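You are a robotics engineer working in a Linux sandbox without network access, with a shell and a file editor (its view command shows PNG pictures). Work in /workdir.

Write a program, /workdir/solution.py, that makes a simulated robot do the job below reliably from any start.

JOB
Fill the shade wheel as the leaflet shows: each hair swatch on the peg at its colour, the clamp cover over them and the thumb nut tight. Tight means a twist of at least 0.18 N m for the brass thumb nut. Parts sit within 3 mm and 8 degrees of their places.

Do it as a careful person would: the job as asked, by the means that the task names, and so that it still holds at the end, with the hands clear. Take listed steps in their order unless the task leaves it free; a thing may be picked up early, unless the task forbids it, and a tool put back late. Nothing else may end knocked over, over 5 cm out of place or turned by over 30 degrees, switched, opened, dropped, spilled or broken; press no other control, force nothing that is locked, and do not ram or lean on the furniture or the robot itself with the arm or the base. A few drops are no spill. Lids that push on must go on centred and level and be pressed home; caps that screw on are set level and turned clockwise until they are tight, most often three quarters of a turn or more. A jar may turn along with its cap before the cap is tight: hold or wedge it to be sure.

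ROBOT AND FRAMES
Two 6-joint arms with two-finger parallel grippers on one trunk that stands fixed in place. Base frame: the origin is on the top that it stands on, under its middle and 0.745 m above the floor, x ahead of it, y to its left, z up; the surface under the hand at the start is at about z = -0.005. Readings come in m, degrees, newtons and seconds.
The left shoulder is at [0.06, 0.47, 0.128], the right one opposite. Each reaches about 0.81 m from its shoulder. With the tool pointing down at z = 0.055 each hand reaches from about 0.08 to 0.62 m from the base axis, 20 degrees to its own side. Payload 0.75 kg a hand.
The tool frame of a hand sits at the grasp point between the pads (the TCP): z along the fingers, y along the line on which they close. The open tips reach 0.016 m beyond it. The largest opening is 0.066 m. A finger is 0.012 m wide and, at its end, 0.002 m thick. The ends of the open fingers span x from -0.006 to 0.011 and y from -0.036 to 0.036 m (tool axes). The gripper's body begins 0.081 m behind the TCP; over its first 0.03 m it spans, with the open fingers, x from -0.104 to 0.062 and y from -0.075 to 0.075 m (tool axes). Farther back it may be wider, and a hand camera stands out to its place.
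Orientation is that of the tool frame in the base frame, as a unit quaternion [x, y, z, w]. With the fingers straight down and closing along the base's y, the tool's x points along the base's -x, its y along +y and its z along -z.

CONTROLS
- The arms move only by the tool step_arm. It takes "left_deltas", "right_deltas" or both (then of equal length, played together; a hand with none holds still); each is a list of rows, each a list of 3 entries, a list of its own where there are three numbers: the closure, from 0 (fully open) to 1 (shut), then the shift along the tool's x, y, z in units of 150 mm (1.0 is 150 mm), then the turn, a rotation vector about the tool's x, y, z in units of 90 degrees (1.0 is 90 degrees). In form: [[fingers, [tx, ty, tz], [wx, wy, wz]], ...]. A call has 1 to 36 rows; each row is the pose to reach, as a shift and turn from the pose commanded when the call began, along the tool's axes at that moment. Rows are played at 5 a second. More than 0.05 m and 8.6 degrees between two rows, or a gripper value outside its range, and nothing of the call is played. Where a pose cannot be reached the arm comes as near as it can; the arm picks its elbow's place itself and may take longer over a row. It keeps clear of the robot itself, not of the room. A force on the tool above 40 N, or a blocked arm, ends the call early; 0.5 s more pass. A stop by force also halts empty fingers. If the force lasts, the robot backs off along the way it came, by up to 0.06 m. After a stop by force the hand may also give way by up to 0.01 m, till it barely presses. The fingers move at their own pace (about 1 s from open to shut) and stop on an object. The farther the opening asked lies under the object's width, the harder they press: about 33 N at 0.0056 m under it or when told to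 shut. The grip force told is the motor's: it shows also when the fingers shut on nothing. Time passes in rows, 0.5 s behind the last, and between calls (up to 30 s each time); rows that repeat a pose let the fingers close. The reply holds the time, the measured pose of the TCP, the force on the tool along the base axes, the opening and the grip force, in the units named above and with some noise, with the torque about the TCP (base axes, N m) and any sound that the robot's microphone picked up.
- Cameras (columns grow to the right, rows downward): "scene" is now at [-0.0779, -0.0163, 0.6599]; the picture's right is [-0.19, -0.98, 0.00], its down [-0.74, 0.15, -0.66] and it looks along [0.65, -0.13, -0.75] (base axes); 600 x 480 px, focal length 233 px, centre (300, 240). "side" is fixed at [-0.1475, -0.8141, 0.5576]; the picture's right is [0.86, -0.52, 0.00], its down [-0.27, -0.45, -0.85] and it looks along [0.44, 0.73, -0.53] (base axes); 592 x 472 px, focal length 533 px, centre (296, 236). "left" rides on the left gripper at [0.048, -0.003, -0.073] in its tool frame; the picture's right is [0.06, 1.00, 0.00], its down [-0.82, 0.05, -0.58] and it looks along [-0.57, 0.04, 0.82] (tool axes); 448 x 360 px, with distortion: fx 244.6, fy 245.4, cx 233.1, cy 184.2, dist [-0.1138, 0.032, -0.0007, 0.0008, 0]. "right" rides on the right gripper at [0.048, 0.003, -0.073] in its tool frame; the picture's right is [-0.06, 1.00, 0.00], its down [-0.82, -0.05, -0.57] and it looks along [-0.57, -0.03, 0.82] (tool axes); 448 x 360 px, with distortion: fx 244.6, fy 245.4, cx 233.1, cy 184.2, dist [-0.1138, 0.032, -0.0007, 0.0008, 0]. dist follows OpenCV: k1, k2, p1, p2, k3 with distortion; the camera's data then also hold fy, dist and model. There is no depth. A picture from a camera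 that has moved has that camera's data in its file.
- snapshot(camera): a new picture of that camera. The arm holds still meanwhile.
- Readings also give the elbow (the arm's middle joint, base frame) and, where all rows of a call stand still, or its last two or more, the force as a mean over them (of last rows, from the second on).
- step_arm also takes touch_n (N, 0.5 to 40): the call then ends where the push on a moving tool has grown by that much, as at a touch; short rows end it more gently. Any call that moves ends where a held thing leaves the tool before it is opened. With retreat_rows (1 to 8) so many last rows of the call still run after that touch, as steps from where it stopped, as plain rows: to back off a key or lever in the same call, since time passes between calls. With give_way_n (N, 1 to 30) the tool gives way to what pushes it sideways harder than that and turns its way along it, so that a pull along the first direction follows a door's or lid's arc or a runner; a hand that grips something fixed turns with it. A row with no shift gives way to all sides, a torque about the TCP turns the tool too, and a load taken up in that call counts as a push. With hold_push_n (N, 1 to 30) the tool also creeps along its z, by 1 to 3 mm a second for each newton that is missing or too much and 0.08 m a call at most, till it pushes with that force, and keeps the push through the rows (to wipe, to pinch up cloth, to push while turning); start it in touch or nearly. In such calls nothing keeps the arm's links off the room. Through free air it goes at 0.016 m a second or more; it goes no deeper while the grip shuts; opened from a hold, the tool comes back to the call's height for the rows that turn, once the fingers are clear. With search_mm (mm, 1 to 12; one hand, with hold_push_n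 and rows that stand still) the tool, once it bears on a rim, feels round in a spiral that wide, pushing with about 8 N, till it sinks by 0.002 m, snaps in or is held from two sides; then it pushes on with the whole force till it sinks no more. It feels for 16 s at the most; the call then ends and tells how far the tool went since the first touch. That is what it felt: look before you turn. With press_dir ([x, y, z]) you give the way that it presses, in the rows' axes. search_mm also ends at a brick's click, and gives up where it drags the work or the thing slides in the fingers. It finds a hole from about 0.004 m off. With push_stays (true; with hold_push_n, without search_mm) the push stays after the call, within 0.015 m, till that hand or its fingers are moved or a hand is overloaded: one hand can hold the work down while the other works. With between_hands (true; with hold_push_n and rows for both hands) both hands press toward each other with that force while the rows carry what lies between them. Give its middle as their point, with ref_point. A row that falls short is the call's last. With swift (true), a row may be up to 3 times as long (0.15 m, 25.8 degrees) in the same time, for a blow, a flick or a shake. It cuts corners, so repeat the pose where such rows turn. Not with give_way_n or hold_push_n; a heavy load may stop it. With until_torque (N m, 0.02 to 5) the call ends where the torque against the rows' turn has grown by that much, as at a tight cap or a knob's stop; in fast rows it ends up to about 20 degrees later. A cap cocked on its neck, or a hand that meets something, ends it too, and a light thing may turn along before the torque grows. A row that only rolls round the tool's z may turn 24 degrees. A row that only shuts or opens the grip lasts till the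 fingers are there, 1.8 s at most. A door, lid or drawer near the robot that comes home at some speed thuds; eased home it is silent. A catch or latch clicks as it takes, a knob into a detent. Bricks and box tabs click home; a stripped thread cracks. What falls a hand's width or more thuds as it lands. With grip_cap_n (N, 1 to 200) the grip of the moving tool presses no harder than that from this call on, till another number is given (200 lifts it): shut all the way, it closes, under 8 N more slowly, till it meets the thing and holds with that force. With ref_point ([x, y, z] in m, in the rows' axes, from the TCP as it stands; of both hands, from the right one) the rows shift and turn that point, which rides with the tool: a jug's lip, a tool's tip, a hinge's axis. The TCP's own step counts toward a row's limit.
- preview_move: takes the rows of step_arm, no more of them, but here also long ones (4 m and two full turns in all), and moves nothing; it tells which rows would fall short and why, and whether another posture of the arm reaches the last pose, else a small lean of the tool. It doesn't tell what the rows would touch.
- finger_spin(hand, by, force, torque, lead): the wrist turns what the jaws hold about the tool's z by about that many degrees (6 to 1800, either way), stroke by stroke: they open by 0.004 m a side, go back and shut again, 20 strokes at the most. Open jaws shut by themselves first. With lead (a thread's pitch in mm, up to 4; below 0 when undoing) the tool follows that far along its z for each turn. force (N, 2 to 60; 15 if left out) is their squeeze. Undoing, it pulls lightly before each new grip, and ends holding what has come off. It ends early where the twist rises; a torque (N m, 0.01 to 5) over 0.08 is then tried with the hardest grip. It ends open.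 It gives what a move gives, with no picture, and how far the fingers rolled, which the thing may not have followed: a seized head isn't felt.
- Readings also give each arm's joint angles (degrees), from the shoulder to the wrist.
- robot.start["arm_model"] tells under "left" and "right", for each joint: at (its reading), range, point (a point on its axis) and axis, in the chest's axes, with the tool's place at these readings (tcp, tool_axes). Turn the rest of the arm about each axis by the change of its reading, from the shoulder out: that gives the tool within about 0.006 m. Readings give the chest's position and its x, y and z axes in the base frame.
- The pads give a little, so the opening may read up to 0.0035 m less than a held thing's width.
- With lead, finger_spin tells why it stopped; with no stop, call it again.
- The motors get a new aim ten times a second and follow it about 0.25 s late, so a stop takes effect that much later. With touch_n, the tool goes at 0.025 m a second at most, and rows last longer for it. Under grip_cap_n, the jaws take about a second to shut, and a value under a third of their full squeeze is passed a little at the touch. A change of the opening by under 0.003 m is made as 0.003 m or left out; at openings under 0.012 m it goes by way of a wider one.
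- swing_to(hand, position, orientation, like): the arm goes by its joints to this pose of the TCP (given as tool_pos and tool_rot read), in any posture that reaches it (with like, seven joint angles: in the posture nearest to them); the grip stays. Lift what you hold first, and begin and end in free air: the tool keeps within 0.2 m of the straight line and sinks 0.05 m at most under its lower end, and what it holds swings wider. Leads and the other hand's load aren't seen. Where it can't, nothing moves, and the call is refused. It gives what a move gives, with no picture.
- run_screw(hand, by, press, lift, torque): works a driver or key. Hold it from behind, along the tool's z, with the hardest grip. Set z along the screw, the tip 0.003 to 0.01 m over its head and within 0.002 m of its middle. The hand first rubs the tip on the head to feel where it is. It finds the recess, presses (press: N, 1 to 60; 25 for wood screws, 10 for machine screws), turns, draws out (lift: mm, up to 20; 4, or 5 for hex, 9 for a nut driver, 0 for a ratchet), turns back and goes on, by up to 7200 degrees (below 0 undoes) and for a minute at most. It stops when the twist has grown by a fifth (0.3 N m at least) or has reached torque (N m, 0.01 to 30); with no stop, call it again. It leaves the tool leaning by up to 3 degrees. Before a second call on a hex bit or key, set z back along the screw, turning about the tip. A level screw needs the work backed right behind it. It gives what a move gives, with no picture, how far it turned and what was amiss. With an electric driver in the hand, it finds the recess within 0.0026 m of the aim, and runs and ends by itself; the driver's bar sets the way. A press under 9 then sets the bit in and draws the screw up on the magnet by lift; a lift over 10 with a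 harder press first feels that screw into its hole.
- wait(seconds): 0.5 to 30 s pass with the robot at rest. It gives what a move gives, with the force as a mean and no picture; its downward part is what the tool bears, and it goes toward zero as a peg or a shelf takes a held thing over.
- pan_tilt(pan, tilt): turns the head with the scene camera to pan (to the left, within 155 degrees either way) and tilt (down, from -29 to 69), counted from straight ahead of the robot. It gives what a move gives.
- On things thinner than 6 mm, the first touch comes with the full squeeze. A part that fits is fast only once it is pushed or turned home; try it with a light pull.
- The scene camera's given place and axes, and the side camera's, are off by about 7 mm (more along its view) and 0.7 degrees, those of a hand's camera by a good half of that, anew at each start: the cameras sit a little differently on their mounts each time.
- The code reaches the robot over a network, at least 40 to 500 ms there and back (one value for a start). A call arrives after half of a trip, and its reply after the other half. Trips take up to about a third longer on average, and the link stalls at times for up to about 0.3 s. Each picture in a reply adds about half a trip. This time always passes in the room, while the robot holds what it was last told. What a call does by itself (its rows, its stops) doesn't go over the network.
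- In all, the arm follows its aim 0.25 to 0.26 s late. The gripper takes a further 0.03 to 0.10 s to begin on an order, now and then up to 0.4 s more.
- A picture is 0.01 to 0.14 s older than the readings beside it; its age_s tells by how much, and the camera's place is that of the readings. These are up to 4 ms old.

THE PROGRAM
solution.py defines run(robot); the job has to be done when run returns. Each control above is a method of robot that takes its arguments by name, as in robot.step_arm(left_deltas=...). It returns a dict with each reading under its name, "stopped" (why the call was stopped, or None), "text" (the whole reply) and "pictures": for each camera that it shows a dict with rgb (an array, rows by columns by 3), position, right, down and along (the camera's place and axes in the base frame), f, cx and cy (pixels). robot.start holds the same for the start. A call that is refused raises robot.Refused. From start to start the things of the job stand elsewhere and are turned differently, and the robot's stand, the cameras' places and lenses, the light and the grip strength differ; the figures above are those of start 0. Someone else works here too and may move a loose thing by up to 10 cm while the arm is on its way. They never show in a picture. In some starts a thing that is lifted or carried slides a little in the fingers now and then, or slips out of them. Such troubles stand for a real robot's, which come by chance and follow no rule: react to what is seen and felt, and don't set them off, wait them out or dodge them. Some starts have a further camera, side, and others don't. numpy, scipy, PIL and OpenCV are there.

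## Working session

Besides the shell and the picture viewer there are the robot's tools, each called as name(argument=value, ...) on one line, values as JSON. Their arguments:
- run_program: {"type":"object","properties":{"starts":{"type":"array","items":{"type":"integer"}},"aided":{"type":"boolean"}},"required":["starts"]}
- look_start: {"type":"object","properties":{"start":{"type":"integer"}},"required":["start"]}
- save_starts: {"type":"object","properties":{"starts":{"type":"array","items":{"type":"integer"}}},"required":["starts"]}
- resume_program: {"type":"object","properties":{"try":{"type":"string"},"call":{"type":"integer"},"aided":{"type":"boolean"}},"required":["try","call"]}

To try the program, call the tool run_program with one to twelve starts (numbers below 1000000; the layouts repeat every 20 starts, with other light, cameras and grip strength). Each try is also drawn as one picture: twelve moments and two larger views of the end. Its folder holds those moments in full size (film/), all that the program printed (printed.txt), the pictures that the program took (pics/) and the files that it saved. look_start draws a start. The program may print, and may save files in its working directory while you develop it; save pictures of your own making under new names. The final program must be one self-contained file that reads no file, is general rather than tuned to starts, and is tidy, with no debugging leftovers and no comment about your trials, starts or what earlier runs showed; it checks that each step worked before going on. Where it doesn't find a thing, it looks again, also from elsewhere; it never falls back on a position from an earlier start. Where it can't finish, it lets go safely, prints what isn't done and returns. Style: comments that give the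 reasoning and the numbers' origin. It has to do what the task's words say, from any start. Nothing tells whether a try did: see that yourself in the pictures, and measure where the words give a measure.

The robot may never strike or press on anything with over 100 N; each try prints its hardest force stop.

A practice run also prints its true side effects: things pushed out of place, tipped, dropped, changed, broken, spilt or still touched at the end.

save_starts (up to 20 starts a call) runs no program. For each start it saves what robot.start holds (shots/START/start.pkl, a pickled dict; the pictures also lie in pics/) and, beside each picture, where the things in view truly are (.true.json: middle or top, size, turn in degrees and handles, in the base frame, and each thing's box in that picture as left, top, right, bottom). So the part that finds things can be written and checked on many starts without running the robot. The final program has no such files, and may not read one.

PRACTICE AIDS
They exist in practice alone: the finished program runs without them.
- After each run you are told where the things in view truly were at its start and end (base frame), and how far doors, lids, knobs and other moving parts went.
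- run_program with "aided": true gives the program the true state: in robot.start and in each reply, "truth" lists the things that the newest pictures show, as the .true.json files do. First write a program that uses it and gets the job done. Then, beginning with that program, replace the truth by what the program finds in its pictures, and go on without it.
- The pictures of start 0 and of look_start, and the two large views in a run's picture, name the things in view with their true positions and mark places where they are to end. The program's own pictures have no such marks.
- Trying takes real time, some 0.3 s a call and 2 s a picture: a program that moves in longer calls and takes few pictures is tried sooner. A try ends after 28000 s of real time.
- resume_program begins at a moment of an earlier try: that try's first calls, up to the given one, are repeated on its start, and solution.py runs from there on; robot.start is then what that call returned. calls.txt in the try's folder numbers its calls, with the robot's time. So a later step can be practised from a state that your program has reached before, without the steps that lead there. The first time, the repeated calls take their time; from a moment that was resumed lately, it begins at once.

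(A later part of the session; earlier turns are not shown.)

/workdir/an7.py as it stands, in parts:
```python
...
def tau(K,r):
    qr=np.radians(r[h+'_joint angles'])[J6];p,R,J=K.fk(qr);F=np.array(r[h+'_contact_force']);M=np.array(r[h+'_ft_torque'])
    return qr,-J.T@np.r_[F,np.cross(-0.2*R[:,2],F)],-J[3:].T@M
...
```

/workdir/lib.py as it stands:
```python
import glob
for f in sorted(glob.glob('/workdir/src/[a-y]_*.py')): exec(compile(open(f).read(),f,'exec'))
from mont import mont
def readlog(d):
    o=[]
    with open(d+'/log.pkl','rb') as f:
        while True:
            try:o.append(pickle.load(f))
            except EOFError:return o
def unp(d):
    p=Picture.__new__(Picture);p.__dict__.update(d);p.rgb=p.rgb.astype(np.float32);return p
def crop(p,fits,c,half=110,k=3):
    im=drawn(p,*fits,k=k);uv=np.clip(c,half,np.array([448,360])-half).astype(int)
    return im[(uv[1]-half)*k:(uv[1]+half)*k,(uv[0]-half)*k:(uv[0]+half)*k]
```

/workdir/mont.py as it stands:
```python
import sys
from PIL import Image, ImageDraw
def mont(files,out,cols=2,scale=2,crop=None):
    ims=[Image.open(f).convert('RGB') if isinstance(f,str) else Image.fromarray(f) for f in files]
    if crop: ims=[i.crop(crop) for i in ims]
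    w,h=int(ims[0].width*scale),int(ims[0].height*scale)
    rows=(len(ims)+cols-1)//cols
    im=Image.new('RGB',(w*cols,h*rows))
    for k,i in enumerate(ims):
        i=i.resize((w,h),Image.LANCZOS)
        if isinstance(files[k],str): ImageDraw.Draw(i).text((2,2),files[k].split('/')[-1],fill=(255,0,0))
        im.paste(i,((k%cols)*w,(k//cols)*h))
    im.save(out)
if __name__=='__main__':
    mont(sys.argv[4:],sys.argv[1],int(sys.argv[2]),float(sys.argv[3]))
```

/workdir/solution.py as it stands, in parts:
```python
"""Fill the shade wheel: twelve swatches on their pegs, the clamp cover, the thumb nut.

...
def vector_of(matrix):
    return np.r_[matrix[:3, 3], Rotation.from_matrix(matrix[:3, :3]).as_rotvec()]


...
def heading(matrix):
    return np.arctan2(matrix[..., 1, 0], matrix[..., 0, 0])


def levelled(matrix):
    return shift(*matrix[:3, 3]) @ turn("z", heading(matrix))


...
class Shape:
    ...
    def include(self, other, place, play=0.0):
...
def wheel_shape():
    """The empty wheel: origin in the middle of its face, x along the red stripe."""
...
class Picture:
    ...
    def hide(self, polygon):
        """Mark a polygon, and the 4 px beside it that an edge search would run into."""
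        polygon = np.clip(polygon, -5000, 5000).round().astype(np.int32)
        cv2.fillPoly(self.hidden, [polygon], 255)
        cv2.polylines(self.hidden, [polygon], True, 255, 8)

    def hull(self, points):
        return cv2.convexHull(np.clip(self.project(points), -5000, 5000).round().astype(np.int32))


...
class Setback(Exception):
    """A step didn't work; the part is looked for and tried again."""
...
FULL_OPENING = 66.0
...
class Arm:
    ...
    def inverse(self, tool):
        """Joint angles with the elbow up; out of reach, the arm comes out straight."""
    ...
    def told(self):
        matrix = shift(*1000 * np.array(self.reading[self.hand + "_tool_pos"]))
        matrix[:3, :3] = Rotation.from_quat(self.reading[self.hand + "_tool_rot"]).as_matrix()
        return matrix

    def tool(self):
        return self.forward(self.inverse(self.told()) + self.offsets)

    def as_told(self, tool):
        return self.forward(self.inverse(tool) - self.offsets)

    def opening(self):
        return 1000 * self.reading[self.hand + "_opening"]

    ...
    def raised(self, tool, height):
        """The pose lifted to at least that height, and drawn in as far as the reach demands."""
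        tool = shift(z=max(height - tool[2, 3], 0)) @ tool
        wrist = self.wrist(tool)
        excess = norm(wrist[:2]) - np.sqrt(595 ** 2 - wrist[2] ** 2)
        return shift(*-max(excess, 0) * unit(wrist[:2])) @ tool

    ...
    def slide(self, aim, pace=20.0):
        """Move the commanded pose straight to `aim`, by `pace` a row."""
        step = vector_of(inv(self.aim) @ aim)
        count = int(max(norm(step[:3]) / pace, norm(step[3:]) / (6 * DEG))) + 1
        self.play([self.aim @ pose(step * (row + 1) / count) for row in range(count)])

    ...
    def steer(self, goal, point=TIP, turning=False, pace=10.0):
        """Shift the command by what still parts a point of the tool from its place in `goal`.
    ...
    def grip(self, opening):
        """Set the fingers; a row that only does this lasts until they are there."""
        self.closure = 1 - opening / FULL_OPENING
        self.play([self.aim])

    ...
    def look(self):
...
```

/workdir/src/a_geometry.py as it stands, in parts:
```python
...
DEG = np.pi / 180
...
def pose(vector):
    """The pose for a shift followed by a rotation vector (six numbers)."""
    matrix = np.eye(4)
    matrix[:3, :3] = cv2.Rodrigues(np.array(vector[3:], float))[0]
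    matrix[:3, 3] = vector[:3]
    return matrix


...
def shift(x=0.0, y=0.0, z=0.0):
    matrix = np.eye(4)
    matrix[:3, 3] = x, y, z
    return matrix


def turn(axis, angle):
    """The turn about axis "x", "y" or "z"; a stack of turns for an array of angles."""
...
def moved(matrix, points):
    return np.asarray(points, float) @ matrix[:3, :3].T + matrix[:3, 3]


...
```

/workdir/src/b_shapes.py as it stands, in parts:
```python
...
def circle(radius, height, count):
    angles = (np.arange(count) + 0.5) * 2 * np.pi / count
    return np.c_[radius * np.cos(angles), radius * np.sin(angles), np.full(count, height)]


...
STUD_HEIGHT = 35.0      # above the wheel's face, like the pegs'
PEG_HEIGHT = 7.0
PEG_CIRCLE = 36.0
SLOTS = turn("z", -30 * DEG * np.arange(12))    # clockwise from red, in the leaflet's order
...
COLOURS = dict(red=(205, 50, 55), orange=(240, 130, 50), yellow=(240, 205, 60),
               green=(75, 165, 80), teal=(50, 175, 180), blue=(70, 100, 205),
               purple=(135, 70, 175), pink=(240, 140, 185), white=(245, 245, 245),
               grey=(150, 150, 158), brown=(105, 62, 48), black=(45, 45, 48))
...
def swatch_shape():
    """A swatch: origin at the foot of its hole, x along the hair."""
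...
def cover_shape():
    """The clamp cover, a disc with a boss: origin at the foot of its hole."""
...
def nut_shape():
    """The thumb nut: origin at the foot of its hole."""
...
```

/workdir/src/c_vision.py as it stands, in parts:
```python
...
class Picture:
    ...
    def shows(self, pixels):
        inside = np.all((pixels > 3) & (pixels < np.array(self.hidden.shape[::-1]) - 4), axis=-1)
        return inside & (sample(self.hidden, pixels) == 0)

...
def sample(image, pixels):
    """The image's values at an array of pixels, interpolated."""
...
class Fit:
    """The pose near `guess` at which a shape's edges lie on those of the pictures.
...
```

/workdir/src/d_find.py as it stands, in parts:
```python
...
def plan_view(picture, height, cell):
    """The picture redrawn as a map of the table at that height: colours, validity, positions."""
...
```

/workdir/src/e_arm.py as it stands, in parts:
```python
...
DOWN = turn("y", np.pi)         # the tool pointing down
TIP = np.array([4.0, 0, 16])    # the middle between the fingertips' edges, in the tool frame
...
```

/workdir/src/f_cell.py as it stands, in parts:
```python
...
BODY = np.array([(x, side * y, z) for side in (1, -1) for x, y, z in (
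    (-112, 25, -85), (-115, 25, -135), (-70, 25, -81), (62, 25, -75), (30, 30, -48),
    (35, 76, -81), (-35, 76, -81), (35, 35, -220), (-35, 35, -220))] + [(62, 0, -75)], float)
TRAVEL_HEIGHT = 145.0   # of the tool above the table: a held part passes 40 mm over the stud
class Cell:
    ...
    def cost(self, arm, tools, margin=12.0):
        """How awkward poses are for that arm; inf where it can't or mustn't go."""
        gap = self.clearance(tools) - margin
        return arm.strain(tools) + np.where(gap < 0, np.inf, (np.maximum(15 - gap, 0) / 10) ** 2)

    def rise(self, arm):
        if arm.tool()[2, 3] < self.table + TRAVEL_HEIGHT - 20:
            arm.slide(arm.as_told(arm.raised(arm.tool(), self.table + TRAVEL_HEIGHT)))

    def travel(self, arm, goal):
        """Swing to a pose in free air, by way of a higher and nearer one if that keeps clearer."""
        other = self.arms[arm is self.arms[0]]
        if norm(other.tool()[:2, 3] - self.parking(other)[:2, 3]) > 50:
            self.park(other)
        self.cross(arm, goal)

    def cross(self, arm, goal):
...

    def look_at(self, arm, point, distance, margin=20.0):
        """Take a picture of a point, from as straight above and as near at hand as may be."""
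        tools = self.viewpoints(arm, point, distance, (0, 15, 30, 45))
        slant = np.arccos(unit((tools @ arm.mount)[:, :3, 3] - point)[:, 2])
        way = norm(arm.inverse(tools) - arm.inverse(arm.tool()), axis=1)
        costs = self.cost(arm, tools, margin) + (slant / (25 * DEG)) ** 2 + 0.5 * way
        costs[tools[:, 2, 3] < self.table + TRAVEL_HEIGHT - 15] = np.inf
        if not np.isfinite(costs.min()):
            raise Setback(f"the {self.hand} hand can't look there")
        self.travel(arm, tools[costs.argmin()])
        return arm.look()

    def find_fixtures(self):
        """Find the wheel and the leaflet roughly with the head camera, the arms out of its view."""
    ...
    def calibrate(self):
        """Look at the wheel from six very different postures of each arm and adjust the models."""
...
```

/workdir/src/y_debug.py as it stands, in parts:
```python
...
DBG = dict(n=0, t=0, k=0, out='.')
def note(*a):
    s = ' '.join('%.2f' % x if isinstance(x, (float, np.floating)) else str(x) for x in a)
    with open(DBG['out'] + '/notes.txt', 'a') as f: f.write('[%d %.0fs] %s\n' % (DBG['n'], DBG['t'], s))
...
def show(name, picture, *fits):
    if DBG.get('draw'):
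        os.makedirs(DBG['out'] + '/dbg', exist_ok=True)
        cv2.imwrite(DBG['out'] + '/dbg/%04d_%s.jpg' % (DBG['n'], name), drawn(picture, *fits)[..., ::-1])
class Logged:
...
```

View /workdir/v/a.png

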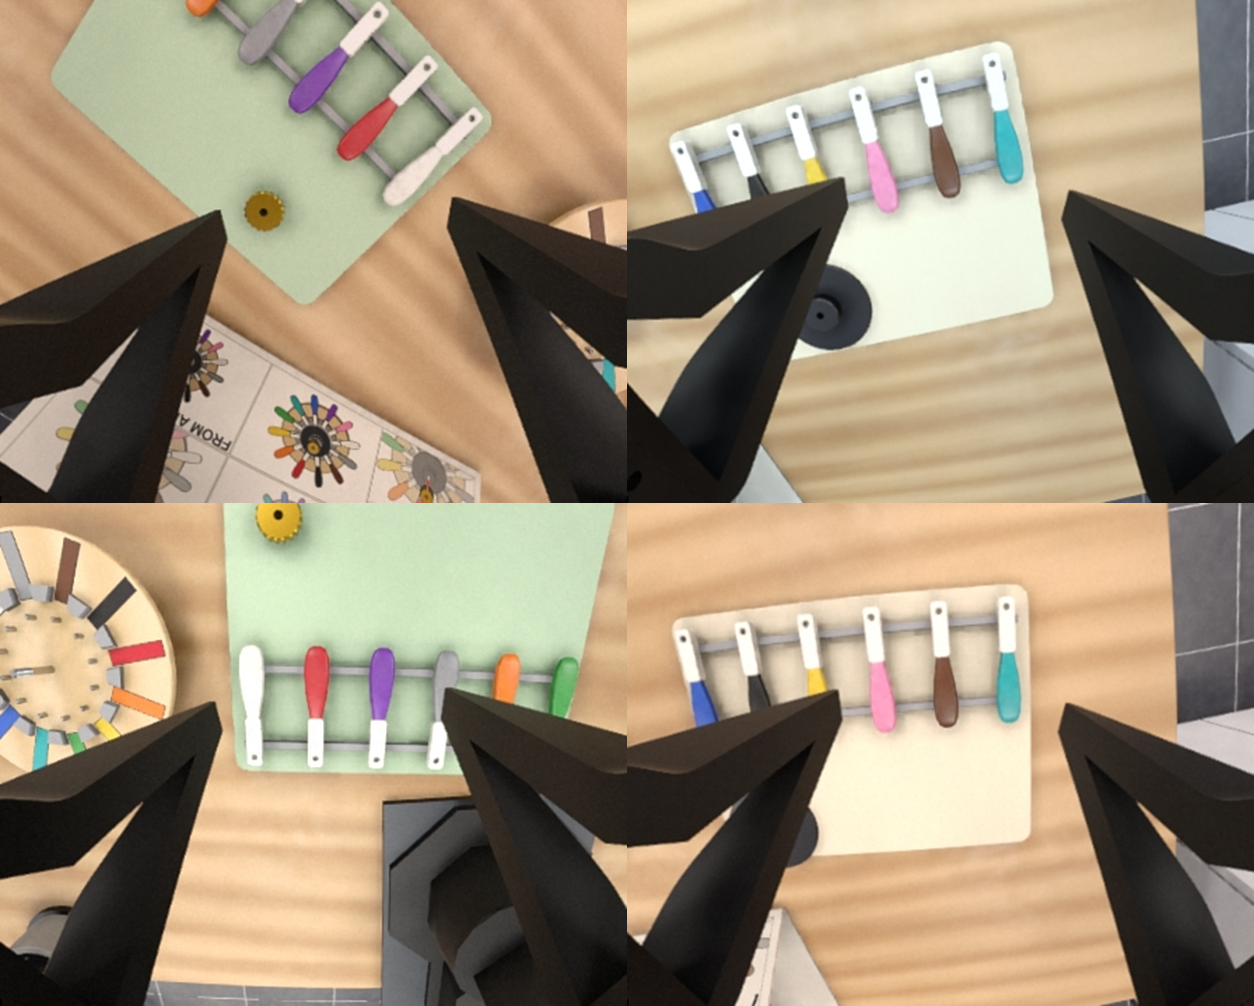

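```bash
cd /workdir && cat >> src/d_find.py <<'EOF'
def spot_outlines(picture, shape, middle, height, yaws):
    """Rough poses, best first, at which a shape seems to lie flat with its foot at that height."""
    cell, half = 1.5, 36
    colours, seen, points = plan_view(picture, height + middle[2], cell)
    # Squared gradients tell an edge's direction whichever side is brighter; all but faint ones
    # count alike.
    field = np.sum((cv2.Sobel(colours, -1, 0, 1) + 1j * cv2.Sobel(colours, -1, 1, 0)) ** 2, 2)
    field = np.pad(field / (abs(field) + 100.0 ** 2) * seen, half)
    size = [cv2.getOptimalDFTSize(length) for length in field.shape]
    spectrum = np.fft.fft2(field, size)
    edges = shape.elements[shape.elements[:, 6] <= 0]
    outward = np.cross(edges[:, 3:6], Z)
    outline = (edges[:, :3] + edges[:, 7:8] * outward - middle) @ (1, 1j, 0) / cell
    scores = []
    for spin in np.exp(1j * yaws):
        across = [np.exp(-(np.arange(-half, half + 1) - axis[:, None]) ** 2 / 1.5)
                  for axis in ((outline * spin).real, (outline * spin).imag)]
        template = (across[0].T * (outward @ (1, 1j, 0) * spin) ** 2) @ across[1]
        match = np.fft.ifft2(spectrum * np.fft.fft2(template.astype(np.complex64), size).conj())
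        scores.append(match.real[:len(seen), :seen.shape[1]] / (1.5 * np.pi * len(edges)))
    best, which = np.max(scores, 0), np.argmax(scores, 0)
    peaks = np.argwhere((best == cv2.dilate(best, np.ones((7, 7)))) & (best > 0.28))
    peaks = sorted(map(tuple, peaks), key=lambda peak: -best[peak])[:24]
    return [shift(*points[peak]) @ turn("z", yaws[which[peak]]) @ shift(*-middle) for peak in peaks]


EOF
python3 - <<'EOF'
s=open('src/f_cell.py').read()
s=s.replace('''(62, 25, -75), (30, 30, -48),
''','''(62, 25, -75), (30, 35, -48), (-25, 35, -48),
''')
open('src/f_cell.py','w').write(s)
EOF
cat > src/g_parts.py <<'EOF'
# --------------------------------------------------------------------------------- the parts

def grasp_at(x, z, lean, backward=False):
    """The tool's pose on a part, the fingertips' lowest corner at height z.

    The camera is on the side of -x, unless `backward`. Leaning about the line on which the fingers
    close moves the wrist by up to 10 cm, which is what brings far slots within reach.
    """
    return (shift(x, 0, z + 5 * abs(np.sin(lean * DEG))) @ turn("z", np.pi * backward)
            @ turn("y", lean * DEG) @ DOWN @ shift(*-TIP))


class Part:
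    """A part to be fitted. The kinds below give, in the part's frame:

    middle   the middle of its top outline        width    its size between the fingers
    grasps   the ways to hold it                  dislike  a cost for each of them
    turns    the turns that leave it the same     entry    how far above its seat it meets the pin
    """
    turns = turn("z", np.arange(0, 360, 15) * DEG)
    search_yaws = np.zeros(1)

    def __init__(self, name, seat):
        self.name, self.seat = name, seat   # the seat is in the wheel's frame
        self.pose = None                    # where it was last seen lying
        self.seated = False

    def colour_at(self, picture, place, points):
        pixels = picture.pixels(moved(place, points))
        pixels = pixels[picture.shows(pixels)]
        return np.median(sample(picture.rgb, pixels), 0) if len(pixels) else np.full(3, np.nan)


class Swatch(Part):
    shape, middle, width, entry = swatch_shape(), np.array([40.0, 0, 6]), 12.0, PEG_HEIGHT
    turns = np.eye(4)[None]
    search_yaws = np.arange(0, 360, 4) * DEG
    # Held by the tab's outer end, the fingers stay 3 mm clear of the wheel's guide blocks. The
    # camera sees the hole best from its own side and nearly upright.
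    WAYS = list(itertools.product(range(-20, 31, 5), (False, True)))
    grasps = np.array([grasp_at(28.5, 1.3, *way) for way in WAYS])
    dislike = np.array([((lean - 5) / 18) ** 2 + 5 * backward for lean, backward in WAYS])

    def __init__(self, index, colour):
        super().__init__(colour + " swatch", SLOTS[index] @ shift(PEG_CIRCLE))
        self.index = index

    def matches(self, picture, place, palette):
        """Is the hair nearest to this swatch's stripe in colour? The white tab gauges the light."""
        hair = self.colour_at(picture, place, [(x, y, 7) for x in range(42, 80, 4) for y in (-2, 2)])
        tab = self.colour_at(picture, place, [(x, 0, 8) for x in range(8, 30, 3)])
        light = np.mean(np.log((tab + 20) / (palette[list(COLOURS).index("white")] + 20)))
        apart = np.log((hair + 20) / (palette + 20)) - light
        apart = norm(apart - 0.6 * apart.mean(1, keepdims=True), axis=1)    # gloss alters lightness
        DBG['apart'] = (np.sort(apart)[:2], light)
        return light > -0.45 and apart.min() < 0.5 and apart.argmin() == self.index


class Cover(Part):
    shape, middle, width, entry = cover_shape(), np.array([0, 0, 3.0]), 32.0, STUD_HEIGHT - 8
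    LEANS = np.arange(0, 31, 5)
    grasps = np.array([grasp_at(0, 6, lean) for lean in LEANS])
    dislike = ((LEANS - 15) / 15) ** 2

    def matches(self, picture, place, palette):
        colour = self.colour_at(picture, place, circle(32, 3, 24))
        return colour.max() < palette[list(COLOURS).index("grey")].max() and np.ptp(colour) < 45


class Nut(Part):
    shape, middle, width, entry = nut_shape(), np.array([0, 0, 12.0]), 32.0, STUD_HEIGHT - 24
    grasps = np.array([grasp_at(-TIP[0], 5, 0)])    # upright and on the axis that the wrist rolls on
    dislike = np.zeros(1)

    def matches(self, picture, place, palette):
        """Brass shows on the top or, when that glares, on the knurled side."""
        pixels = picture.pixels(moved(place, np.vstack([circle(10, 16, 12), circle(15, 8, 24)])))
        red, _, blue = sample(picture.rgb, pixels).T
        return np.mean(red > 1.9 * blue + 10) > 0.2


EOF
cat > m7.py <<'EOF'
from lib import *
parts=[Swatch(i,c) for i,c in enumerate(COLOURS)]+[Cover('cover',None),Nut('nut',None)]
for run in('009_start0','009_start3'):
    out,W,L,A,T=pickle.load(open('runs/'+run+'/data.pkl','rb'))
    for n,h,S,ps,t in out:
        if n!='survey':continue
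        p=unp(ps[0]);print(run,h)
        for K,z in((Swatch,13),(Cover,6),(Nut,6)):
            t=time.time();cs=spot_outlines(p,K.shape,K.middle,W[2,3]-43+z,K.search_yaws);print(K.__name__,len(cs),'%.2fs'%(time.time()-t))
            for c in cs:
                F=Fit(K.shape,[p],c,(2,2,3,.01,.01,.04));m=[q.name for q in parts if isinstance(q,K) and q.matches(p,F.pose,A[h][2])]
                if m or F.support>0.7:print('   ',F.pose[:3,3],'%.2f'%F.support,F.count,m,DBG['apart'][0],'%.2f'%DBG['apart'][1])
EOF
python3 m7.py
```

```text
009_start0 right
Swatch 16 0.49s
    [ 222.81 -302.09    8.49] 1.00 61 ['red swatch'] [0.08 0.36] -0.08
    [ 228.26 -252.10    6.05] 0.92 48 ['white swatch'] [0.07 0.24] -0.08
    [ 216.78 -351.67    7.91] 0.90 45 ['purple swatch'] [0.07 0.43] -0.07
    [ 234.29 -254.04    9.97] 0.60 31 ['white swatch'] [0.07 0.23] -0.08
    [ 223.22 -351.51   12.35] 0.44 23 ['purple swatch'] [0.08 0.44] -0.07
    [ 250.40 -356.28    3.68] 0.59 17 ['white swatch'] [0.08 0.20] -0.07
    [ 485.92 -154.98    8.73] 0.46 34 ['white swatch'] [0.11 0.23] -0.23
    [ 486.57 -137.53    6.91] 0.34 19 ['white swatch'] [0.18 0.23] -0.26
    [ 252.84 -305.82    6.27] 0.45 25 ['grey swatch'] [0.25 0.28] -0.08
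    [ 484.17 -140.80   10.66] 0.39 25 ['white swatch'] [0.19 0.23] -0.26
    [ 599.18 -102.56    6.40] 0.31 16 ['brown swatch'] [0.29 0.36] -0.19
Cover 1 0.06s
Nut 2 0.06s
    [ 379.99 -336.35   -0.47] 1.00 32 ['nut'] [0.29 0.36] -0.19
009_start0 left
Swatch 16 0.35s
    [258.23 321.15   7.91] 1.00 61 ['brown swatch'] [0.17 0.45] -0.00
    [261.55 370.97   8.12] 0.98 51 ['teal swatch'] [0.12 0.40] -0.00
    [255.05 271.74   9.65] 0.81 42 ['pink swatch'] [0.03 0.29] 0.00
    [244.99 122.61   9.01] 0.80 40 ['blue swatch'] [0.05 0.46] 0.01
    [251.32 221.35   7.40] 0.94 31 ['yellow swatch'] [0.16 0.29] 0.00
    [248.29 172.32   8.67] 0.88 45 ['black swatch'] [0.09 0.42] 0.00
    [257.10 232.46   7.80] 0.33 17 ['white swatch'] [0.02 0.26] -0.27
    [253.62 184.40   6.80] 0.35 18 ['white swatch'] [0.02 0.26] -0.30
    [271.10 120.82   9.24] 0.36 25 ['grey swatch'] [0.31 0.32] 0.00
    [262.06 370.74  10.37] 0.54 28 ['white swatch'] [0.26 0.28] -0.09
    [381.89 361.96   7.39] 0.29 15 ['teal swatch'] [0.14 0.41] -0.05
    [277.50 219.87   7.66] 0.33 17 ['grey swatch'] [0.29 0.31] 0.00
    [269.81 357.36   6.65] 0.35 18 ['white swatch'] [0.02 0.25] -0.27
    [260.08 206.44   9.54] 0.38 25 ['white swatch'] [0.19 0.39] -0.35
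    [239.79 121.98   8.26] 0.43 22 ['blue swatch'] [0.04 0.46] 0.01
Cover 1 0.05s
    [408.30 175.89   1.21] 0.84 43 ['cover'] [0.04 0.46] 0.01
Nut 4 0.05s
    [409.41 174.61  -1.50] 0.74 29 [] [0.04 0.46] 0.01
009_start3 right
Swatch 9 0.28s
    [ 221.28 -304.33    6.73] 1.00 61 ['red swatch'] [0.18 0.39] 0.00
    [ 217.38 -354.09    6.97] 0.94 49 ['purple swatch'] [0.04 0.44] 0.00
    [ 224.75 -254.27    4.67] 0.92 48 ['white swatch'] [0.00 0.20] 0.00
    [ 213.31 -403.73    6.61] 0.86 31 ['grey swatch'] [0.05 0.24] 0.00
    [ 247.22 -357.21    3.19] 0.38 18 ['grey swatch'] [0.28 0.29] 0.00
    [ 334.92 -516.99    4.95] 0.27 18 ['green swatch'] [0.13 0.39] -0.19
Cover 0 0.05s
Nut 3 0.05s
    [ 397.56 -290.54   -1.43] 0.78 25 ['nut'] [0.13 0.39] -0.19
009_start3 left
Swatch 23 0.34s
    [289.59 374.04   4.83] 0.96 50 ['teal swatch'] [0.10 0.40] 0.03
    [278.81 325.43   4.72] 1.00 61 ['brown swatch'] [0.07 0.38] 0.03
    [268.13 276.71   5.33] 0.81 42 ['pink swatch'] [0.02 0.28] 0.03
    [235.91 130.62   5.91] 0.84 47 ['blue swatch'] [0.06 0.46] 0.02
    [246.76 179.45   5.48] 0.91 49 ['black swatch'] [0.04 0.46] 0.03
    [257.21 227.89   4.71] 0.94 31 ['yellow swatch'] [0.07 0.28] 0.03
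    [228.51 132.19   6.44] 0.44 26 ['blue swatch'] [0.06 0.47] 0.02
    [238.16 181.29   4.79] 0.56 32 ['black swatch'] [0.03 0.45] 0.03
    [261.52 125.06   5.83] 0.39 27 ['grey swatch'] [0.31 0.32] 0.02
    [407.96 349.54   2.70] 0.31 16 ['teal swatch'] [0.13 0.41] -0.03
    [278.01 265.63   3.11] 0.35 20 ['white swatch'] [0.15 0.38] -0.30
    [279.15 369.98   6.69] 0.48 25 ['white swatch'] [0.08 0.26] -0.05
    [272.44 174.12   5.57] 0.43 30 ['grey swatch'] [0.29 0.31] 0.03
    [263.25 214.51   6.13] 0.33 20 ['white swatch'] [0.24 0.45] -0.43
    [257.17 228.33   6.37] 0.49 28 ['white swatch'] [0.08 0.28] -0.12
    [282.96 222.71   5.37] 0.33 17 ['grey swatch'] [0.26 0.29] 0.03
    [226.83 133.51   5.84] 0.44 23 ['white swatch'] [0.08 0.27] -0.11
    [283.00 285.82   3.88] 0.43 26 ['white swatch'] [0.15 0.38] -0.27
    [281.45 383.80   5.81] 0.33 17 ['white swatch'] [0.08 0.28] -0.09
    [486.41 335.29   6.00] 0.30 21 ['white swatch'] [0.25 0.31] -0.31
    [396.49 298.25   3.49] 0.33 20 ['brown swatch'] [0.09 0.40] -0.03
Cover 0 0.05s
Nut 3 0.05s
```

```bash
cd /workdir && cat > src/h_job.py <<'EOF'
# ----------------------------------------------------------------------------------- the job

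SUPPORTS = (13.0, 6.0, 0.0)     # heights at which a part can lie flat: rails, board, bare table


def spread(along, up, tilt, yaw):
    """How far a pose may be off, in mm and degrees."""
    return np.array([along, along, up, tilt * DEG, tilt * DEG, yaw * DEG])


class Job(Cell):
    def __init__(self, robot):
        super().__init__(robot)
        self.parts = [Swatch(*entry) for entry in enumerate(COLOURS)]
        self.parts += [Cover("clamp cover", shift(z=8)), Nut("thumb nut", shift(z=24))]

    # Looking.

    def dressed_wheel(self, without=None):
        """The wheel with the parts that sit on it; each has a little play on its pin."""
        shape = wheel_shape()
        for part in self.parts:
            if part.seated and part is not without:
                shape.include(part.shape, part.seat, play=0.3)
        return shape

    def see_wheel(self, picture, part, place):
        """The wheel's pose as this picture shows it behind a part, with this posture's own error."""
        hidden = picture.hidden.copy()
        for solid in part.shape.solids:
            picture.hide(picture.hull(moved(inv(picture.camera) @ place, solid)))
        fit = Fit(self.dressed_wheel(part), [picture], self.wheel, spread(1.5, 1, 0.2, 0.7))
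        note("wheel", vector_of(inv(self.wheel) @ fit.pose) / U, fit.support, fit.count)
        show("wheel", picture, fit)
        picture.hidden = hidden
        if fit.support < 0.5:
            raise Setback("the wheel isn't seen where it was")
        return fit.pose

    def spot_parts(self, arm, picture):
        """Note where the picture shows loose parts."""
        picture.hide(picture.hull(moved(inv(picture.camera) @ self.leaflet, [
            (0, y, z) for y in np.linspace(-220, 220, 9) for z in (10, 150, 300)])))
        for kind, height in ((Swatch, 10), (Cover, 6), (Nut, 6)):
            wanted = [part for part in self.parts if isinstance(part, kind) and not part.seated]
            guesses = spot_outlines(picture, kind.shape, kind.middle, self.table + height,
                                    kind.search_yaws) if wanted else []
            fits = [Fit(kind.shape, [picture], guess, spread(2, 5, 0.5, 2)) for guess in guesses]
            for part in wanted:
                good = [fit for fit in fits if fit.support > 0.7 and fit.count >= 22
                        and part.matches(picture, fit.pose, self.palettes[arm])]
                if good:
                    part.pose = levelled(max(good, key=lambda fit: fit.count).pose)
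                    note("spotted", part.name, vector_of(part.pose) / U, [round(f.support, 2) for f in good])

    def nearer_arm(self, point):
        return min(self.arms, key=lambda arm: norm(point - arm.shoulder))

    def find(self, part):
        """Sweep the table with the hand cameras until the part has been seen."""
        for x, y in ((290, -330), (290, 290), (390, -330), (390, 290), (200, -330), (200, 290)):
            if part.pose is not None:
                return
            point = np.array([x, y, self.table])
            arm = self.nearer_arm(point)
            self.spot_parts(arm, self.look_at(arm, point, 310, square=True))
        if part.pose is None:
            raise Setback("it wasn't found")

    # Planning.

    def grasp_costs(self, arm, part, place, grasps=None):
        """The cost of each grasp (rows) at each of the part's like turns (columns)."""
        tools = place @ part.turns @ (part.grasps if grasps is None else grasps)[:, None]
        above = shift(z=part.entry + 12) @ tools
        return np.maximum(self.cost(arm, tools, 8), self.cost(arm, above))

    def plan(self, part):
        """The arm and grasp for taking the part to its seat."""
        costs = np.array([self.grasp_costs(arm, part, part.pose).min(1) + part.dislike
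                          + self.grasp_costs(arm, part, self.wheel @ part.seat).min(1)
                          for arm in self.arms])
        which, grasp = np.unravel_index(costs.argmin(), costs.shape)
        note("plan", part.name, self.arms[which].hand, part.WAYS[grasp] if isinstance(part, Swatch) else grasp, costs.min())
        if not np.isfinite(costs.min()):
            raise Setback("no arm reaches")
        return self.arms[which], part.grasps[grasp]

    def best_turn(self, arm, part, place, grasp):
        way = norm(arm.inverse(place @ part.turns @ grasp) - arm.inverse(arm.tool()), axis=1)
        return part.turns[np.argmin(self.grasp_costs(arm, part, place, grasp[None])[0] + 0.2 * way)]

    # Handling.

    def hover(self, arm, goal, height):
        """Come down to about that height over a pose, so that friction has taken up its slack."""
        self.travel(arm, arm.raised(shift(z=height + 30) @ goal, self.table + TRAVEL_HEIGHT))
        arm.slide(arm.as_told(arm.raised(goal, goal[2, 3] + height)))

    @staticmethod
    def approach(arm, goal, point, height, tolerance, tries=6):
        """Steer a point of the tool to a height over its place in `goal`; gives what is missing."""
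        for step in range(tries + 1):
            miss = moved(goal, point) + height * Z - moved(arm.tool(), point)
            if step: note("   at", height, miss, np.array(arm.reading[arm.hand + "_contact_force"]), (arm.inverse(arm.aim) - arm.inverse(arm.told())) / DEG, vector_of(inv(goal) @ arm.tool())[3:] / DEG)
            if step == tries or norm(miss[:2]) < tolerance and miss[2] > -max(tolerance, height / 8):
                return miss
            arm.steer(shift(z=height) @ goal, point)

    def relocate(self, arm, part, place, allowed):
        picture = arm.look()
        fit = Fit(part.shape, [picture], place, allowed)
        note("relocate", vector_of(inv(place) @ fit.pose) / U, fit.support, fit.count, fit.pose[2, 3] - self.table)
        show("part", picture, fit)
        if fit.support < 0.6 or not part.matches(picture, fit.pose, self.palettes[arm]):
            raise Setback("it isn't where it was")
        return fit.pose

    def see_held(self, arm, part, picture, held):
        """The part's pose in the tool frame. The fingers fix it sideways; else it may slide."""
        fit = Fit(part.shape, [picture], held, (1.5, 0.7, 1, DEG, 2 * DEG, DEG), arm.mount)
        note("held", vector_of(inv(held) @ fit.pose) / U, fit.support, fit.count, arm.opening())
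        show("held", picture, fit)
        if fit.support < 0.5 or arm.opening() < part.width - 5:
            raise Setback("it isn't in the fingers as it should be")
        return fit.pose

    def take(self, arm, part, grasp):
        """Pick the part up; gives its pose in the tool frame."""
        place = part.pose @ self.best_turn(arm, part, part.pose, grasp)
        arm.closure = 1 - (part.width + 22) / FULL_OPENING
        self.hover(arm, place @ grasp, 50)
        place = self.relocate(arm, part, place, spread(3, 5, 0.3, 2))
        arm.steer(shift(z=18) @ place @ grasp, turning=True)
        place = self.relocate(arm, part, place, spread(1.5, 2, 0.3, 1))
        self.approach(arm, place @ grasp, TIP, 6, 2.0)
        self.approach(arm, place @ grasp, TIP, 0, 0.8, 3)
        held = inv(arm.tool()) @ place
        held[1, 3] = 0
        arm.grip(0)
        note("gripped", arm.opening(), arm.reading[arm.hand + "_finger_force"])
        part.pose = None
        held = self.see_held(arm, part, arm.look(), held)
        self.rise(arm)
        return held

    def put(self, arm, part, held):
        """Thread the held part onto its pin and lower it to its seat."""
        seat = part.seat @ self.best_turn(arm, part, self.wheel @ part.seat, inv(held))
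        self.hover(arm, self.wheel @ seat @ inv(held), part.entry + 32)
        for height in (part.entry + 12, part.entry + 2):
            picture = arm.look()
            held = self.see_held(arm, part, picture, held)
            wheel = self.see_wheel(picture, part, picture.camera @ inv(arm.mount) @ held)
            goal, hole = wheel @ seat @ inv(held), held[:3, 3]
            if height > part.entry + 2:
                arm.steer(shift(z=height) @ goal, turning=True)
                self.approach(arm, goal, hole, part.entry + 6, 1.0, 3)
        self.approach(arm, goal, hole, part.entry + 2, 0.5, 8)
        self.probe(arm, part, held, seat)
        self.approach(arm, goal, hole, part.entry - 3, 1.0, 2)
        if isinstance(part, Nut):
            return
        self.approach(arm, goal, hole, 0.3, 0.8, 3)
        self.probe(arm, part, held, seat)
        arm.grip(part.width + 14)
        arm.slide(shift(z=45) @ arm.aim)
        picture = arm.look()
        wheel = self.see_wheel(picture, part, wheel @ seat)
        fit = Fit(part.shape, [picture], wheel @ seat, spread(1.5, 3, 2, 2))
        show("seated", picture, fit)
        note("SEATED", part.name, vector_of(inv(wheel @ seat) @ fit.pose) / U, fit.support, fit.count)
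        part.seated = True

    def probe(self, arm, part, held, seat):
        picture = arm.look()
        held = self.see_held(arm, part, picture, held)
        place = picture.camera @ inv(arm.mount) @ held
        note("PROBE", vector_of(inv(self.see_wheel(picture, part, place) @ seat) @ place) / U)


EOF
python3 - <<'EOF'
s=open('src/f_cell.py').read()
s=s.replace("def look_at(self, arm, point, distance, margin=20.0):","def look_at(self, arm, point, distance, margin=20.0, square=False):")
s=s.replace('''        costs = self.cost(arm, tools, margin) + (slant''','''        if square:
            way = 4 * abs(heading(tools @ DOWN))
        costs = self.cost(arm, tools, margin) + (slant''')
s=s.replace('''the {self.hand} hand can't look there")
''','''the {arm.hand} hand can't look there")
        self.rise(arm)
        if arm.closure:
            arm.grip(FULL_OPENING)
''')
open('src/f_cell.py','w').write(s)
EOF
cat >> src/y_debug.py <<'EOF'
def save_state(j):
    pickle.dump(dict(wheel=j.wheel, leaflet=j.leaflet, arms=[{k: v for k, v in a.__dict__.items() if k not in ('robot', 'reading')} for a in j.arms], pal=[j.palettes[a] for a in j.arms],
        parts=[p.__dict__ for p in j.parts], rest={k: v for k, v in j.__dict__.items() if k not in ('robot', 'arms', 'parts', 'palettes')}), open(DBG['out'] + '/state%d.pkl' % DBG['n'], 'wb'))
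def load_state(j, f):
    d = pickle.load(open(f, 'rb')); j.__dict__.update(d['rest'])
    for a, s, p in zip(j.arms, d['arms'], d['pal']): a.__dict__.update(s); j.palettes[a] = p
    for p, s in zip(j.parts, d['parts']): p.__dict__.update(s)
EOF
cat > exp2.py <<'EOF'
def run(robot):
    robot = Logged(robot); t0=time.time(); DBG['draw']=1
    j = Job(robot); j.find_fixtures(); j.calibrate(); save_state(j)
    for part in j.parts[:13]:
        try:
            j.find(part); arm, grasp = j.plan(part)
            j.put(arm, part, j.take(arm, part, grasp)); save_state(j)
        except Setback as e:
            print(part.name, e); break
    print(time.time()-t0)
EOF
cat src/[a-y]_*.py exp2.py > solution.py
```

```text
(no output)
```

run_program(starts=[0], aided=true)

```text
start 0: the program ran to its end; ended at 393 s after 358 calls; force stops 0; side effects: none; picture: runs/010_start0/film.png
truly, at the start (base frame, m): shade wheel stand middle [0.273, -0.068, 0.034], turned 86.0 degrees; red hair swatch middle [0.265, -0.307, 0.012], turned -7.0 degrees; orange hair swatch middle [0.247, -0.456, 0.012], turned -7.0 degrees; yellow hair swatch middle [0.29, 0.218, 0.012], turned -4.0 degrees; green hair swatch middle [0.242, -0.506, 0.012], turned -7.0 degrees; teal hair swatch middle [0.3, 0.368, 0.012], turned -4.0 degrees; blue hair swatch middle [0.284, 0.119, 0.012], turned -4.0 degrees; purple hair swatch middle [0.259, -0.357, 0.012], turned -7.0 degrees; pink hair swatch middle [0.293, 0.268, 0.012], turned -4.0 degrees; white hair swatch middle [0.27, -0.258, 0.012], turned -7.0 degrees; grey hair swatch middle [0.253, -0.407, 0.012], turned -7.0 degrees; brown hair swatch middle [0.296, 0.318, 0.012], turned -4.0 degrees; black hair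 swatch middle [0.287, 0.168, 0.012], turned -4.0 degrees; clamp cover middle [0.407, 0.176, 0.009], turned -94.0 degrees; brass thumb nut middle [0.381, -0.336, 0.009], turned -97.0 degrees; cream parts board middle [0.345, 0.24, 0.001], turned -94.0 degrees
truly, at the end (base frame, m): shade wheel stand middle [0.272, -0.068, 0.034], turned 87.0 degrees; red hair swatch middle [0.196, -0.063, 0.043], turned 177.0 degrees; orange hair swatch middle [0.209, -0.024, 0.043], turned 145.0 degrees; yellow hair swatch middle [0.238, 0.0, 0.045], turned 116.0 degrees; green hair swatch middle [0.277, 0.009, 0.043], turned 86.0 degrees; teal hair swatch middle [0.315, -0.004, 0.043], turned 56.0 degrees; blue hair swatch middle [0.342, -0.034, 0.043], turned 25.0 degrees; purple hair swatch middle [0.349, -0.072, 0.043], turned -3.0 degrees; pink hair swatch middle [0.336, -0.111, 0.043], turned -34.0 degrees; white hair swatch middle [0.307, -0.136, 0.043], turned -63.0 degrees; grey hair swatch middle [0.268, -0.145, 0.043], turned -94.0 degrees; brown hair swatch middle [0.296, 0.318, 0.012], turned -4.0 degrees; black hair swatch middle [0.287, 0.168, 0.012], turned -4.0 degrees; clamp cover middle [0.407, 0.176, 0.009], turned -94.0 degrees; brass thumb nut middle [0.381, -0.336, 0.009], turned -97.0 degrees; cream parts board middle [0.345, 0.24, 0.001], turned -94.0 degrees
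brown swatch it isn't where it was
400.59000301361084
```

```bash
cd /workdir; tail -n +14 runs/010*/notes.txt | head -80
```

```text
[31 64s] spotted red swatch [ 222.89 -301.97    8.14    0.00    0.00   -6.93] [1.0]
[31 64s] spotted orange swatch [ 204.60 -450.67    7.80    0.00    0.00   -6.99] [0.78]
[31 64s] spotted green swatch [ 198.66 -500.17    8.29    0.00    0.00   -6.45] [0.84]
[31 64s] spotted purple swatch [ 216.71 -351.46    7.54    0.00    0.00   -6.85] [0.96]
[31 64s] spotted white swatch [ 228.51 -251.65    6.26    0.00    0.00   -7.02] [0.88]
[31 64s] spotted grey swatch [ 210.57 -401.15    7.88    0.00    0.00   -8.53] [0.73]
[31 64s] spotted thumb nut [ 380.09 -336.27   -0.49    0.00    0.00    0.00] [1.0]
[31 64s] plan red swatch right (5, False) 0.00
[34 68s] relocate [-0.57 -0.36 -0.38 -0.00  0.11 -0.14] 1.00 61 12.53
[36 70s] relocate [ 0.19  0.23  0.10 -0.01  0.07 -0.00] 0.98 56 12.62
[37 71s]    at 6 [-0.07 -0.09 -0.57] [2.50 1.20 6.50] [ 0.07 -0.10  0.48  0.15 -0.48 -0.39] [-0.01 -0.04  0.12]
[38 72s]    at 0 [0.07 0.31 0.45] [3.00 2.00 7.40] [ 0.11 -0.22  0.52  0.18 -0.56 -0.38] [0.14 0.04 0.17]
[39 73s] gripped 10.80 33.00
[40 73s] held [ 0.46 -0.14  0.60  0.02  0.36  0.09] 0.92 34 10.80
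[44 80s] held [ 0.19 -0.06 -0.00  0.12 -0.12 -0.11] 0.76 29 10.80
[44 80s] wheel [ 0.21 -0.05  0.01 -0.09  0.07  0.01] 1.00 120
[46 82s]    at 13.00 [ 0.03 -0.19 -0.55] [0.60 4.20 6.90] [ 0.10  0.05 -0.04 -0.32 -0.14  0.37] [ 0.42 -0.04 -0.28]
[47 82s] held [-0.02  0.06 -0.04  0.01 -0.00 -0.05] 0.97 37 10.80
[47 82s] wheel [ 0.32  0.08 -0.09  0.02  0.02  0.01] 0.98 115
[48 83s]    at 9.00 [-0.17 -0.17  0.91] [2.00 4.10 6.20] [ 0.12 -0.05 -0.08 -0.31  0.00  0.48] [ 0.52  0.02 -0.31]
[49 83s] held [-0.04  0.06  0.05 -0.01  0.01 -0.02] 0.97 37 10.80
[49 83s] wheel [ 0.47  0.04 -0.14  0.01 -0.02  0.04] 0.97 112
[49 83s] PROBE [-0.05  0.01  8.13 -0.43  0.10  0.27]
[50 84s]    at 4.00 [0.22 0.34 0.16] [1.90 4.00 6.80] [ 0.16 -0.01 -0.16 -0.44  0.02  0.59] [ 0.51 -0.08 -0.28]
[51 85s]    at 0.30 [ 0.19 -0.34 -0.15] [2.00 4.40 6.20] [ 0.10 -0.13  0.07 -0.42 -0.21  0.43] [ 0.38 -0.07 -0.16]
[52 85s] held [-0.19  0.05  0.44  0.01  0.17 -0.04] 0.92 35 10.80
[52 85s] wheel [ 0.01  0.09 -0.02 -0.04  0.02  0.01] 0.98 107
[52 85s] PROBE [-0.22 -0.34  0.75 -0.35  0.19  0.15]
[55 88s] wheel [ 0.47  0.05 -0.09 -0.06  0.03  0.14] 0.99 114
[55 88s] SEATED red swatch [-0.07 -0.41  0.20 -0.29  0.68  0.21] 1.00 57
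[55 88s] plan orange swatch right (5, False) 0.00
[59 93s] relocate [ 0.22 -0.32  0.04  0.01  0.02  0.03] 0.95 58 12.61
[61 95s] relocate [-0.02 -0.03 -0.27  0.00  0.03 -0.06] 1.00 57 12.34
[62 96s]    at 6 [ 0.31 -0.38 -0.57] [2.80 1.50 7.40] [-0.59  0.04  0.29  0.26 -0.29 -0.89] [ 0.24 -0.16 -0.02]
[63 97s]    at 0 [ 0.98 -0.33 -0.14] [2.20 2.00 8.50] [-0.71  0.27  0.13  0.25 -0.37 -1.02] [ 0.28 -0.17  0.03]
[64 98s]    at 0 [1.07 0.28 0.66] [1.70 2.00 8.40] [-0.65  0.36 -0.13  0.26 -0.20 -0.97] [ 0.28 -0.18  0.04]
[65 99s]    at 0 [1.29 0.27 0.94] [-2.80  0.90  4.20] [-0.58  0.34 -0.38  0.25 -0.04 -0.89] [ 0.29 -0.06  0.04]
[66 100s] gripped 10.80 32.70
[67 100s] held [ 0.61 -0.02  0.33 -0.03 -0.18 -0.01] 1.00 36 10.80
[71 106s] held [-0.98 -0.03  1.43  0.06  0.21  0.01] 0.72 26 10.80
[71 106s] wheel [ 0.30 -0.02 -0.01  0.03  0.12  0.13] 1.00 152
[73 108s]    at 13.00 [-0.23 -0.01 -0.50] [1.70 4.70 5.70] [ 0.20 -0.46  0.45 -0.02 -0.59  0.37] [-0.17  0.36 -0.16]
[74 108s] held [ 0.75  0.03 -0.30 -0.05  0.36 -0.10] 0.92 33 10.80
[74 108s] wheel [0.20 0.12 0.04 0.01 0.01 0.11] 0.99 133
[75 110s]    at 9.00 [ 0.67 -1.22 -0.59] [1.70 3.70 6.40] [ 0.08 -0.61  0.81 -0.03 -0.82  0.28] [-0.09  0.84 -0.06]
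[76 110s]    at 9.00 [1.17 0.49 2.06] [1.70 7.00 6.20] [-0.04 -0.75  0.62 -0.02 -0.72  0.24] [-0.31  0.91 -0.16]
[77 111s]    at 9.00 [0.71 0.85 2.16] [-0.40  0.40  1.80] [-0.09 -0.73  0.14 -0.00 -0.29  0.01] [-0.31  0.91 -0.05]
[78 112s]    at 9.00 [0.39 1.35 2.24] [ -4.00 -12.00  -1.90] [-0.10 -0.64 -0.47  0.02  0.14  0.40] [-0.39  0.94 -0.53]
[79 113s]    at 9.00 [-0.03  1.49  0.22] [ -6.30 -17.30  -2.60] [-0.03 -0.53 -0.70  0.02  0.13 -0.01] [-0.53  0.97 -0.08]
[80 114s]    at 9.00 [-0.85 -0.25 -2.46] [ -5.00 -18.10  -3.80] [ 0.06 -0.36 -0.48  0.01 -0.14  0.13] [-0.42  0.93 -0.09]
[81 115s]    at 9.00 [-0.94 -0.52 -2.23] [-0.50 -2.80  3.50] [ 0.15 -0.29 -0.14 -0.01 -0.42  0.17] [-0.31  0.89  0.03]
[82 116s]    at 9.00 [-0.52 -2.09 -0.97] [1.30 4.70 7.00] [ 0.14 -0.38  0.23 -0.01 -0.35  0.17] [0.01 0.80 0.05]
[83 116s] held [ 0.03  0.03 -0.11 -0.05 -0.05 -0.07] 0.92 33 10.80
[83 116s] wheel [ 0.22  0.09  0.19  0.03 -0.01  0.11] 0.96 129
[83 116s] PROBE [ 0.59 -1.74  9.89 -0.10  0.76 -0.21]
[84 117s]    at 4.00 [-0.02 -0.35 -0.55] [1.50 4.80 6.30] [ 0.13 -0.34  0.28 -0.02 -0.34  0.06] [0.12 0.79 0.21]
[85 118s]    at 0.30 [ 0.23  0.12 -1.36] [ 2.60  9.20 12.00] [ 0.11 -0.20  0.32 -0.02 -0.51  0.17] [0.12 0.79 0.12]
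[86 119s]    at 0.30 [ 0.23  0.12 -1.36] [ 1.20  5.30 12.00] [ 0.09 -0.07  0.38 -0.03 -0.70  0.18] [0.12 0.79 0.12]
[87 120s]    at 0.30 [ 0.21 -0.11 -1.34] [ 1.50  6.90 16.90] [ 0.06  0.10  0.37 -0.04 -0.75  0.16] [0.23 0.76 0.12]
[88 120s] held [-0.11  0.11  0.28 -0.10  0.31 -0.18] 0.92 33 10.80
[88 120s] wheel [ 0.20 -0.07 -0.13  0.03  0.02  0.14] 0.96 124
[88 120s] PROBE [-0.07  0.02  2.13 -0.34  1.07 -0.37]
[91 122s] wheel [ 0.32 -0.09 -0.11  0.09  0.02  0.16] 0.99 140
[91 122s] SEATED orange swatch [-0.58  0.21  1.79 -0.04  1.41 -1.26] 0.89 47
[96 129s] spotted green swatch [ 198.51 -500.63    7.60    0.00    0.00   -6.65] [0.83, 0.83]
[96 129s] spotted purple swatch [ 216.83 -351.59    8.24    0.00    0.00   -6.87] [1.0]
[96 129s] spotted white swatch [ 228.29 -251.83    5.47    0.00    0.00   -6.88] [0.94]
[96 129s] spotted grey swatch [ 210.42 -401.49    6.98    0.00    0.00   -8.81] [0.77]
[96 129s] spotted thumb nut [ 379.99 -336.44   -0.33    0.00    0.00   -0.00] [1.0]
[99 132s] spotted yellow swatch [251.26 221.67   8.16   0.00   0.00  -4.23] [0.84]
[99 132s] spotted teal swatch [261.56 371.01   7.91   0.00   0.00  -4.32] [0.88]
[99 132s] spotted blue swatch [244.33 121.19   6.94   0.00   0.00  -3.27] [0.94]
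[99 132s] spotted pink swatch [254.86 271.45   9.92   0.00   0.00  -3.37] [0.85]
[99 132s] spotted brown swatch [258.07 320.87   9.02   0.00   0.00  -3.88] [1.0]
[99 132s] spotted black swatch [247.94 171.88   8.48   0.00   0.00  -3.66] [1.0]
[99 132s] plan yellow swatch left (30, False) 3.06
[102 136s] relocate [-0.57 -0.07 -0.61  0.02 -0.10  0.30] 0.98 60 12.32
[104 138s] relocate [ 0.24 -0.35 -0.43  0.01 -0.05  0.23] 0.95 58 11.89
[105 139s]    at 6 [ 0.48 -0.62  0.40] [ 2.50 -0.90  5.40] [-0.19  0.04  0.07 -0.38 -0.19  0.32] [-0.21 -0.35  0.22]
[106 140s]    at 0 [-0.18 -0.13 -0.24] [ 1.80 -0.80  5.40] [-0.18  0.04  0.14 -0.45 -0.28  0.50] [-0.29 -0.34  0.12]
```

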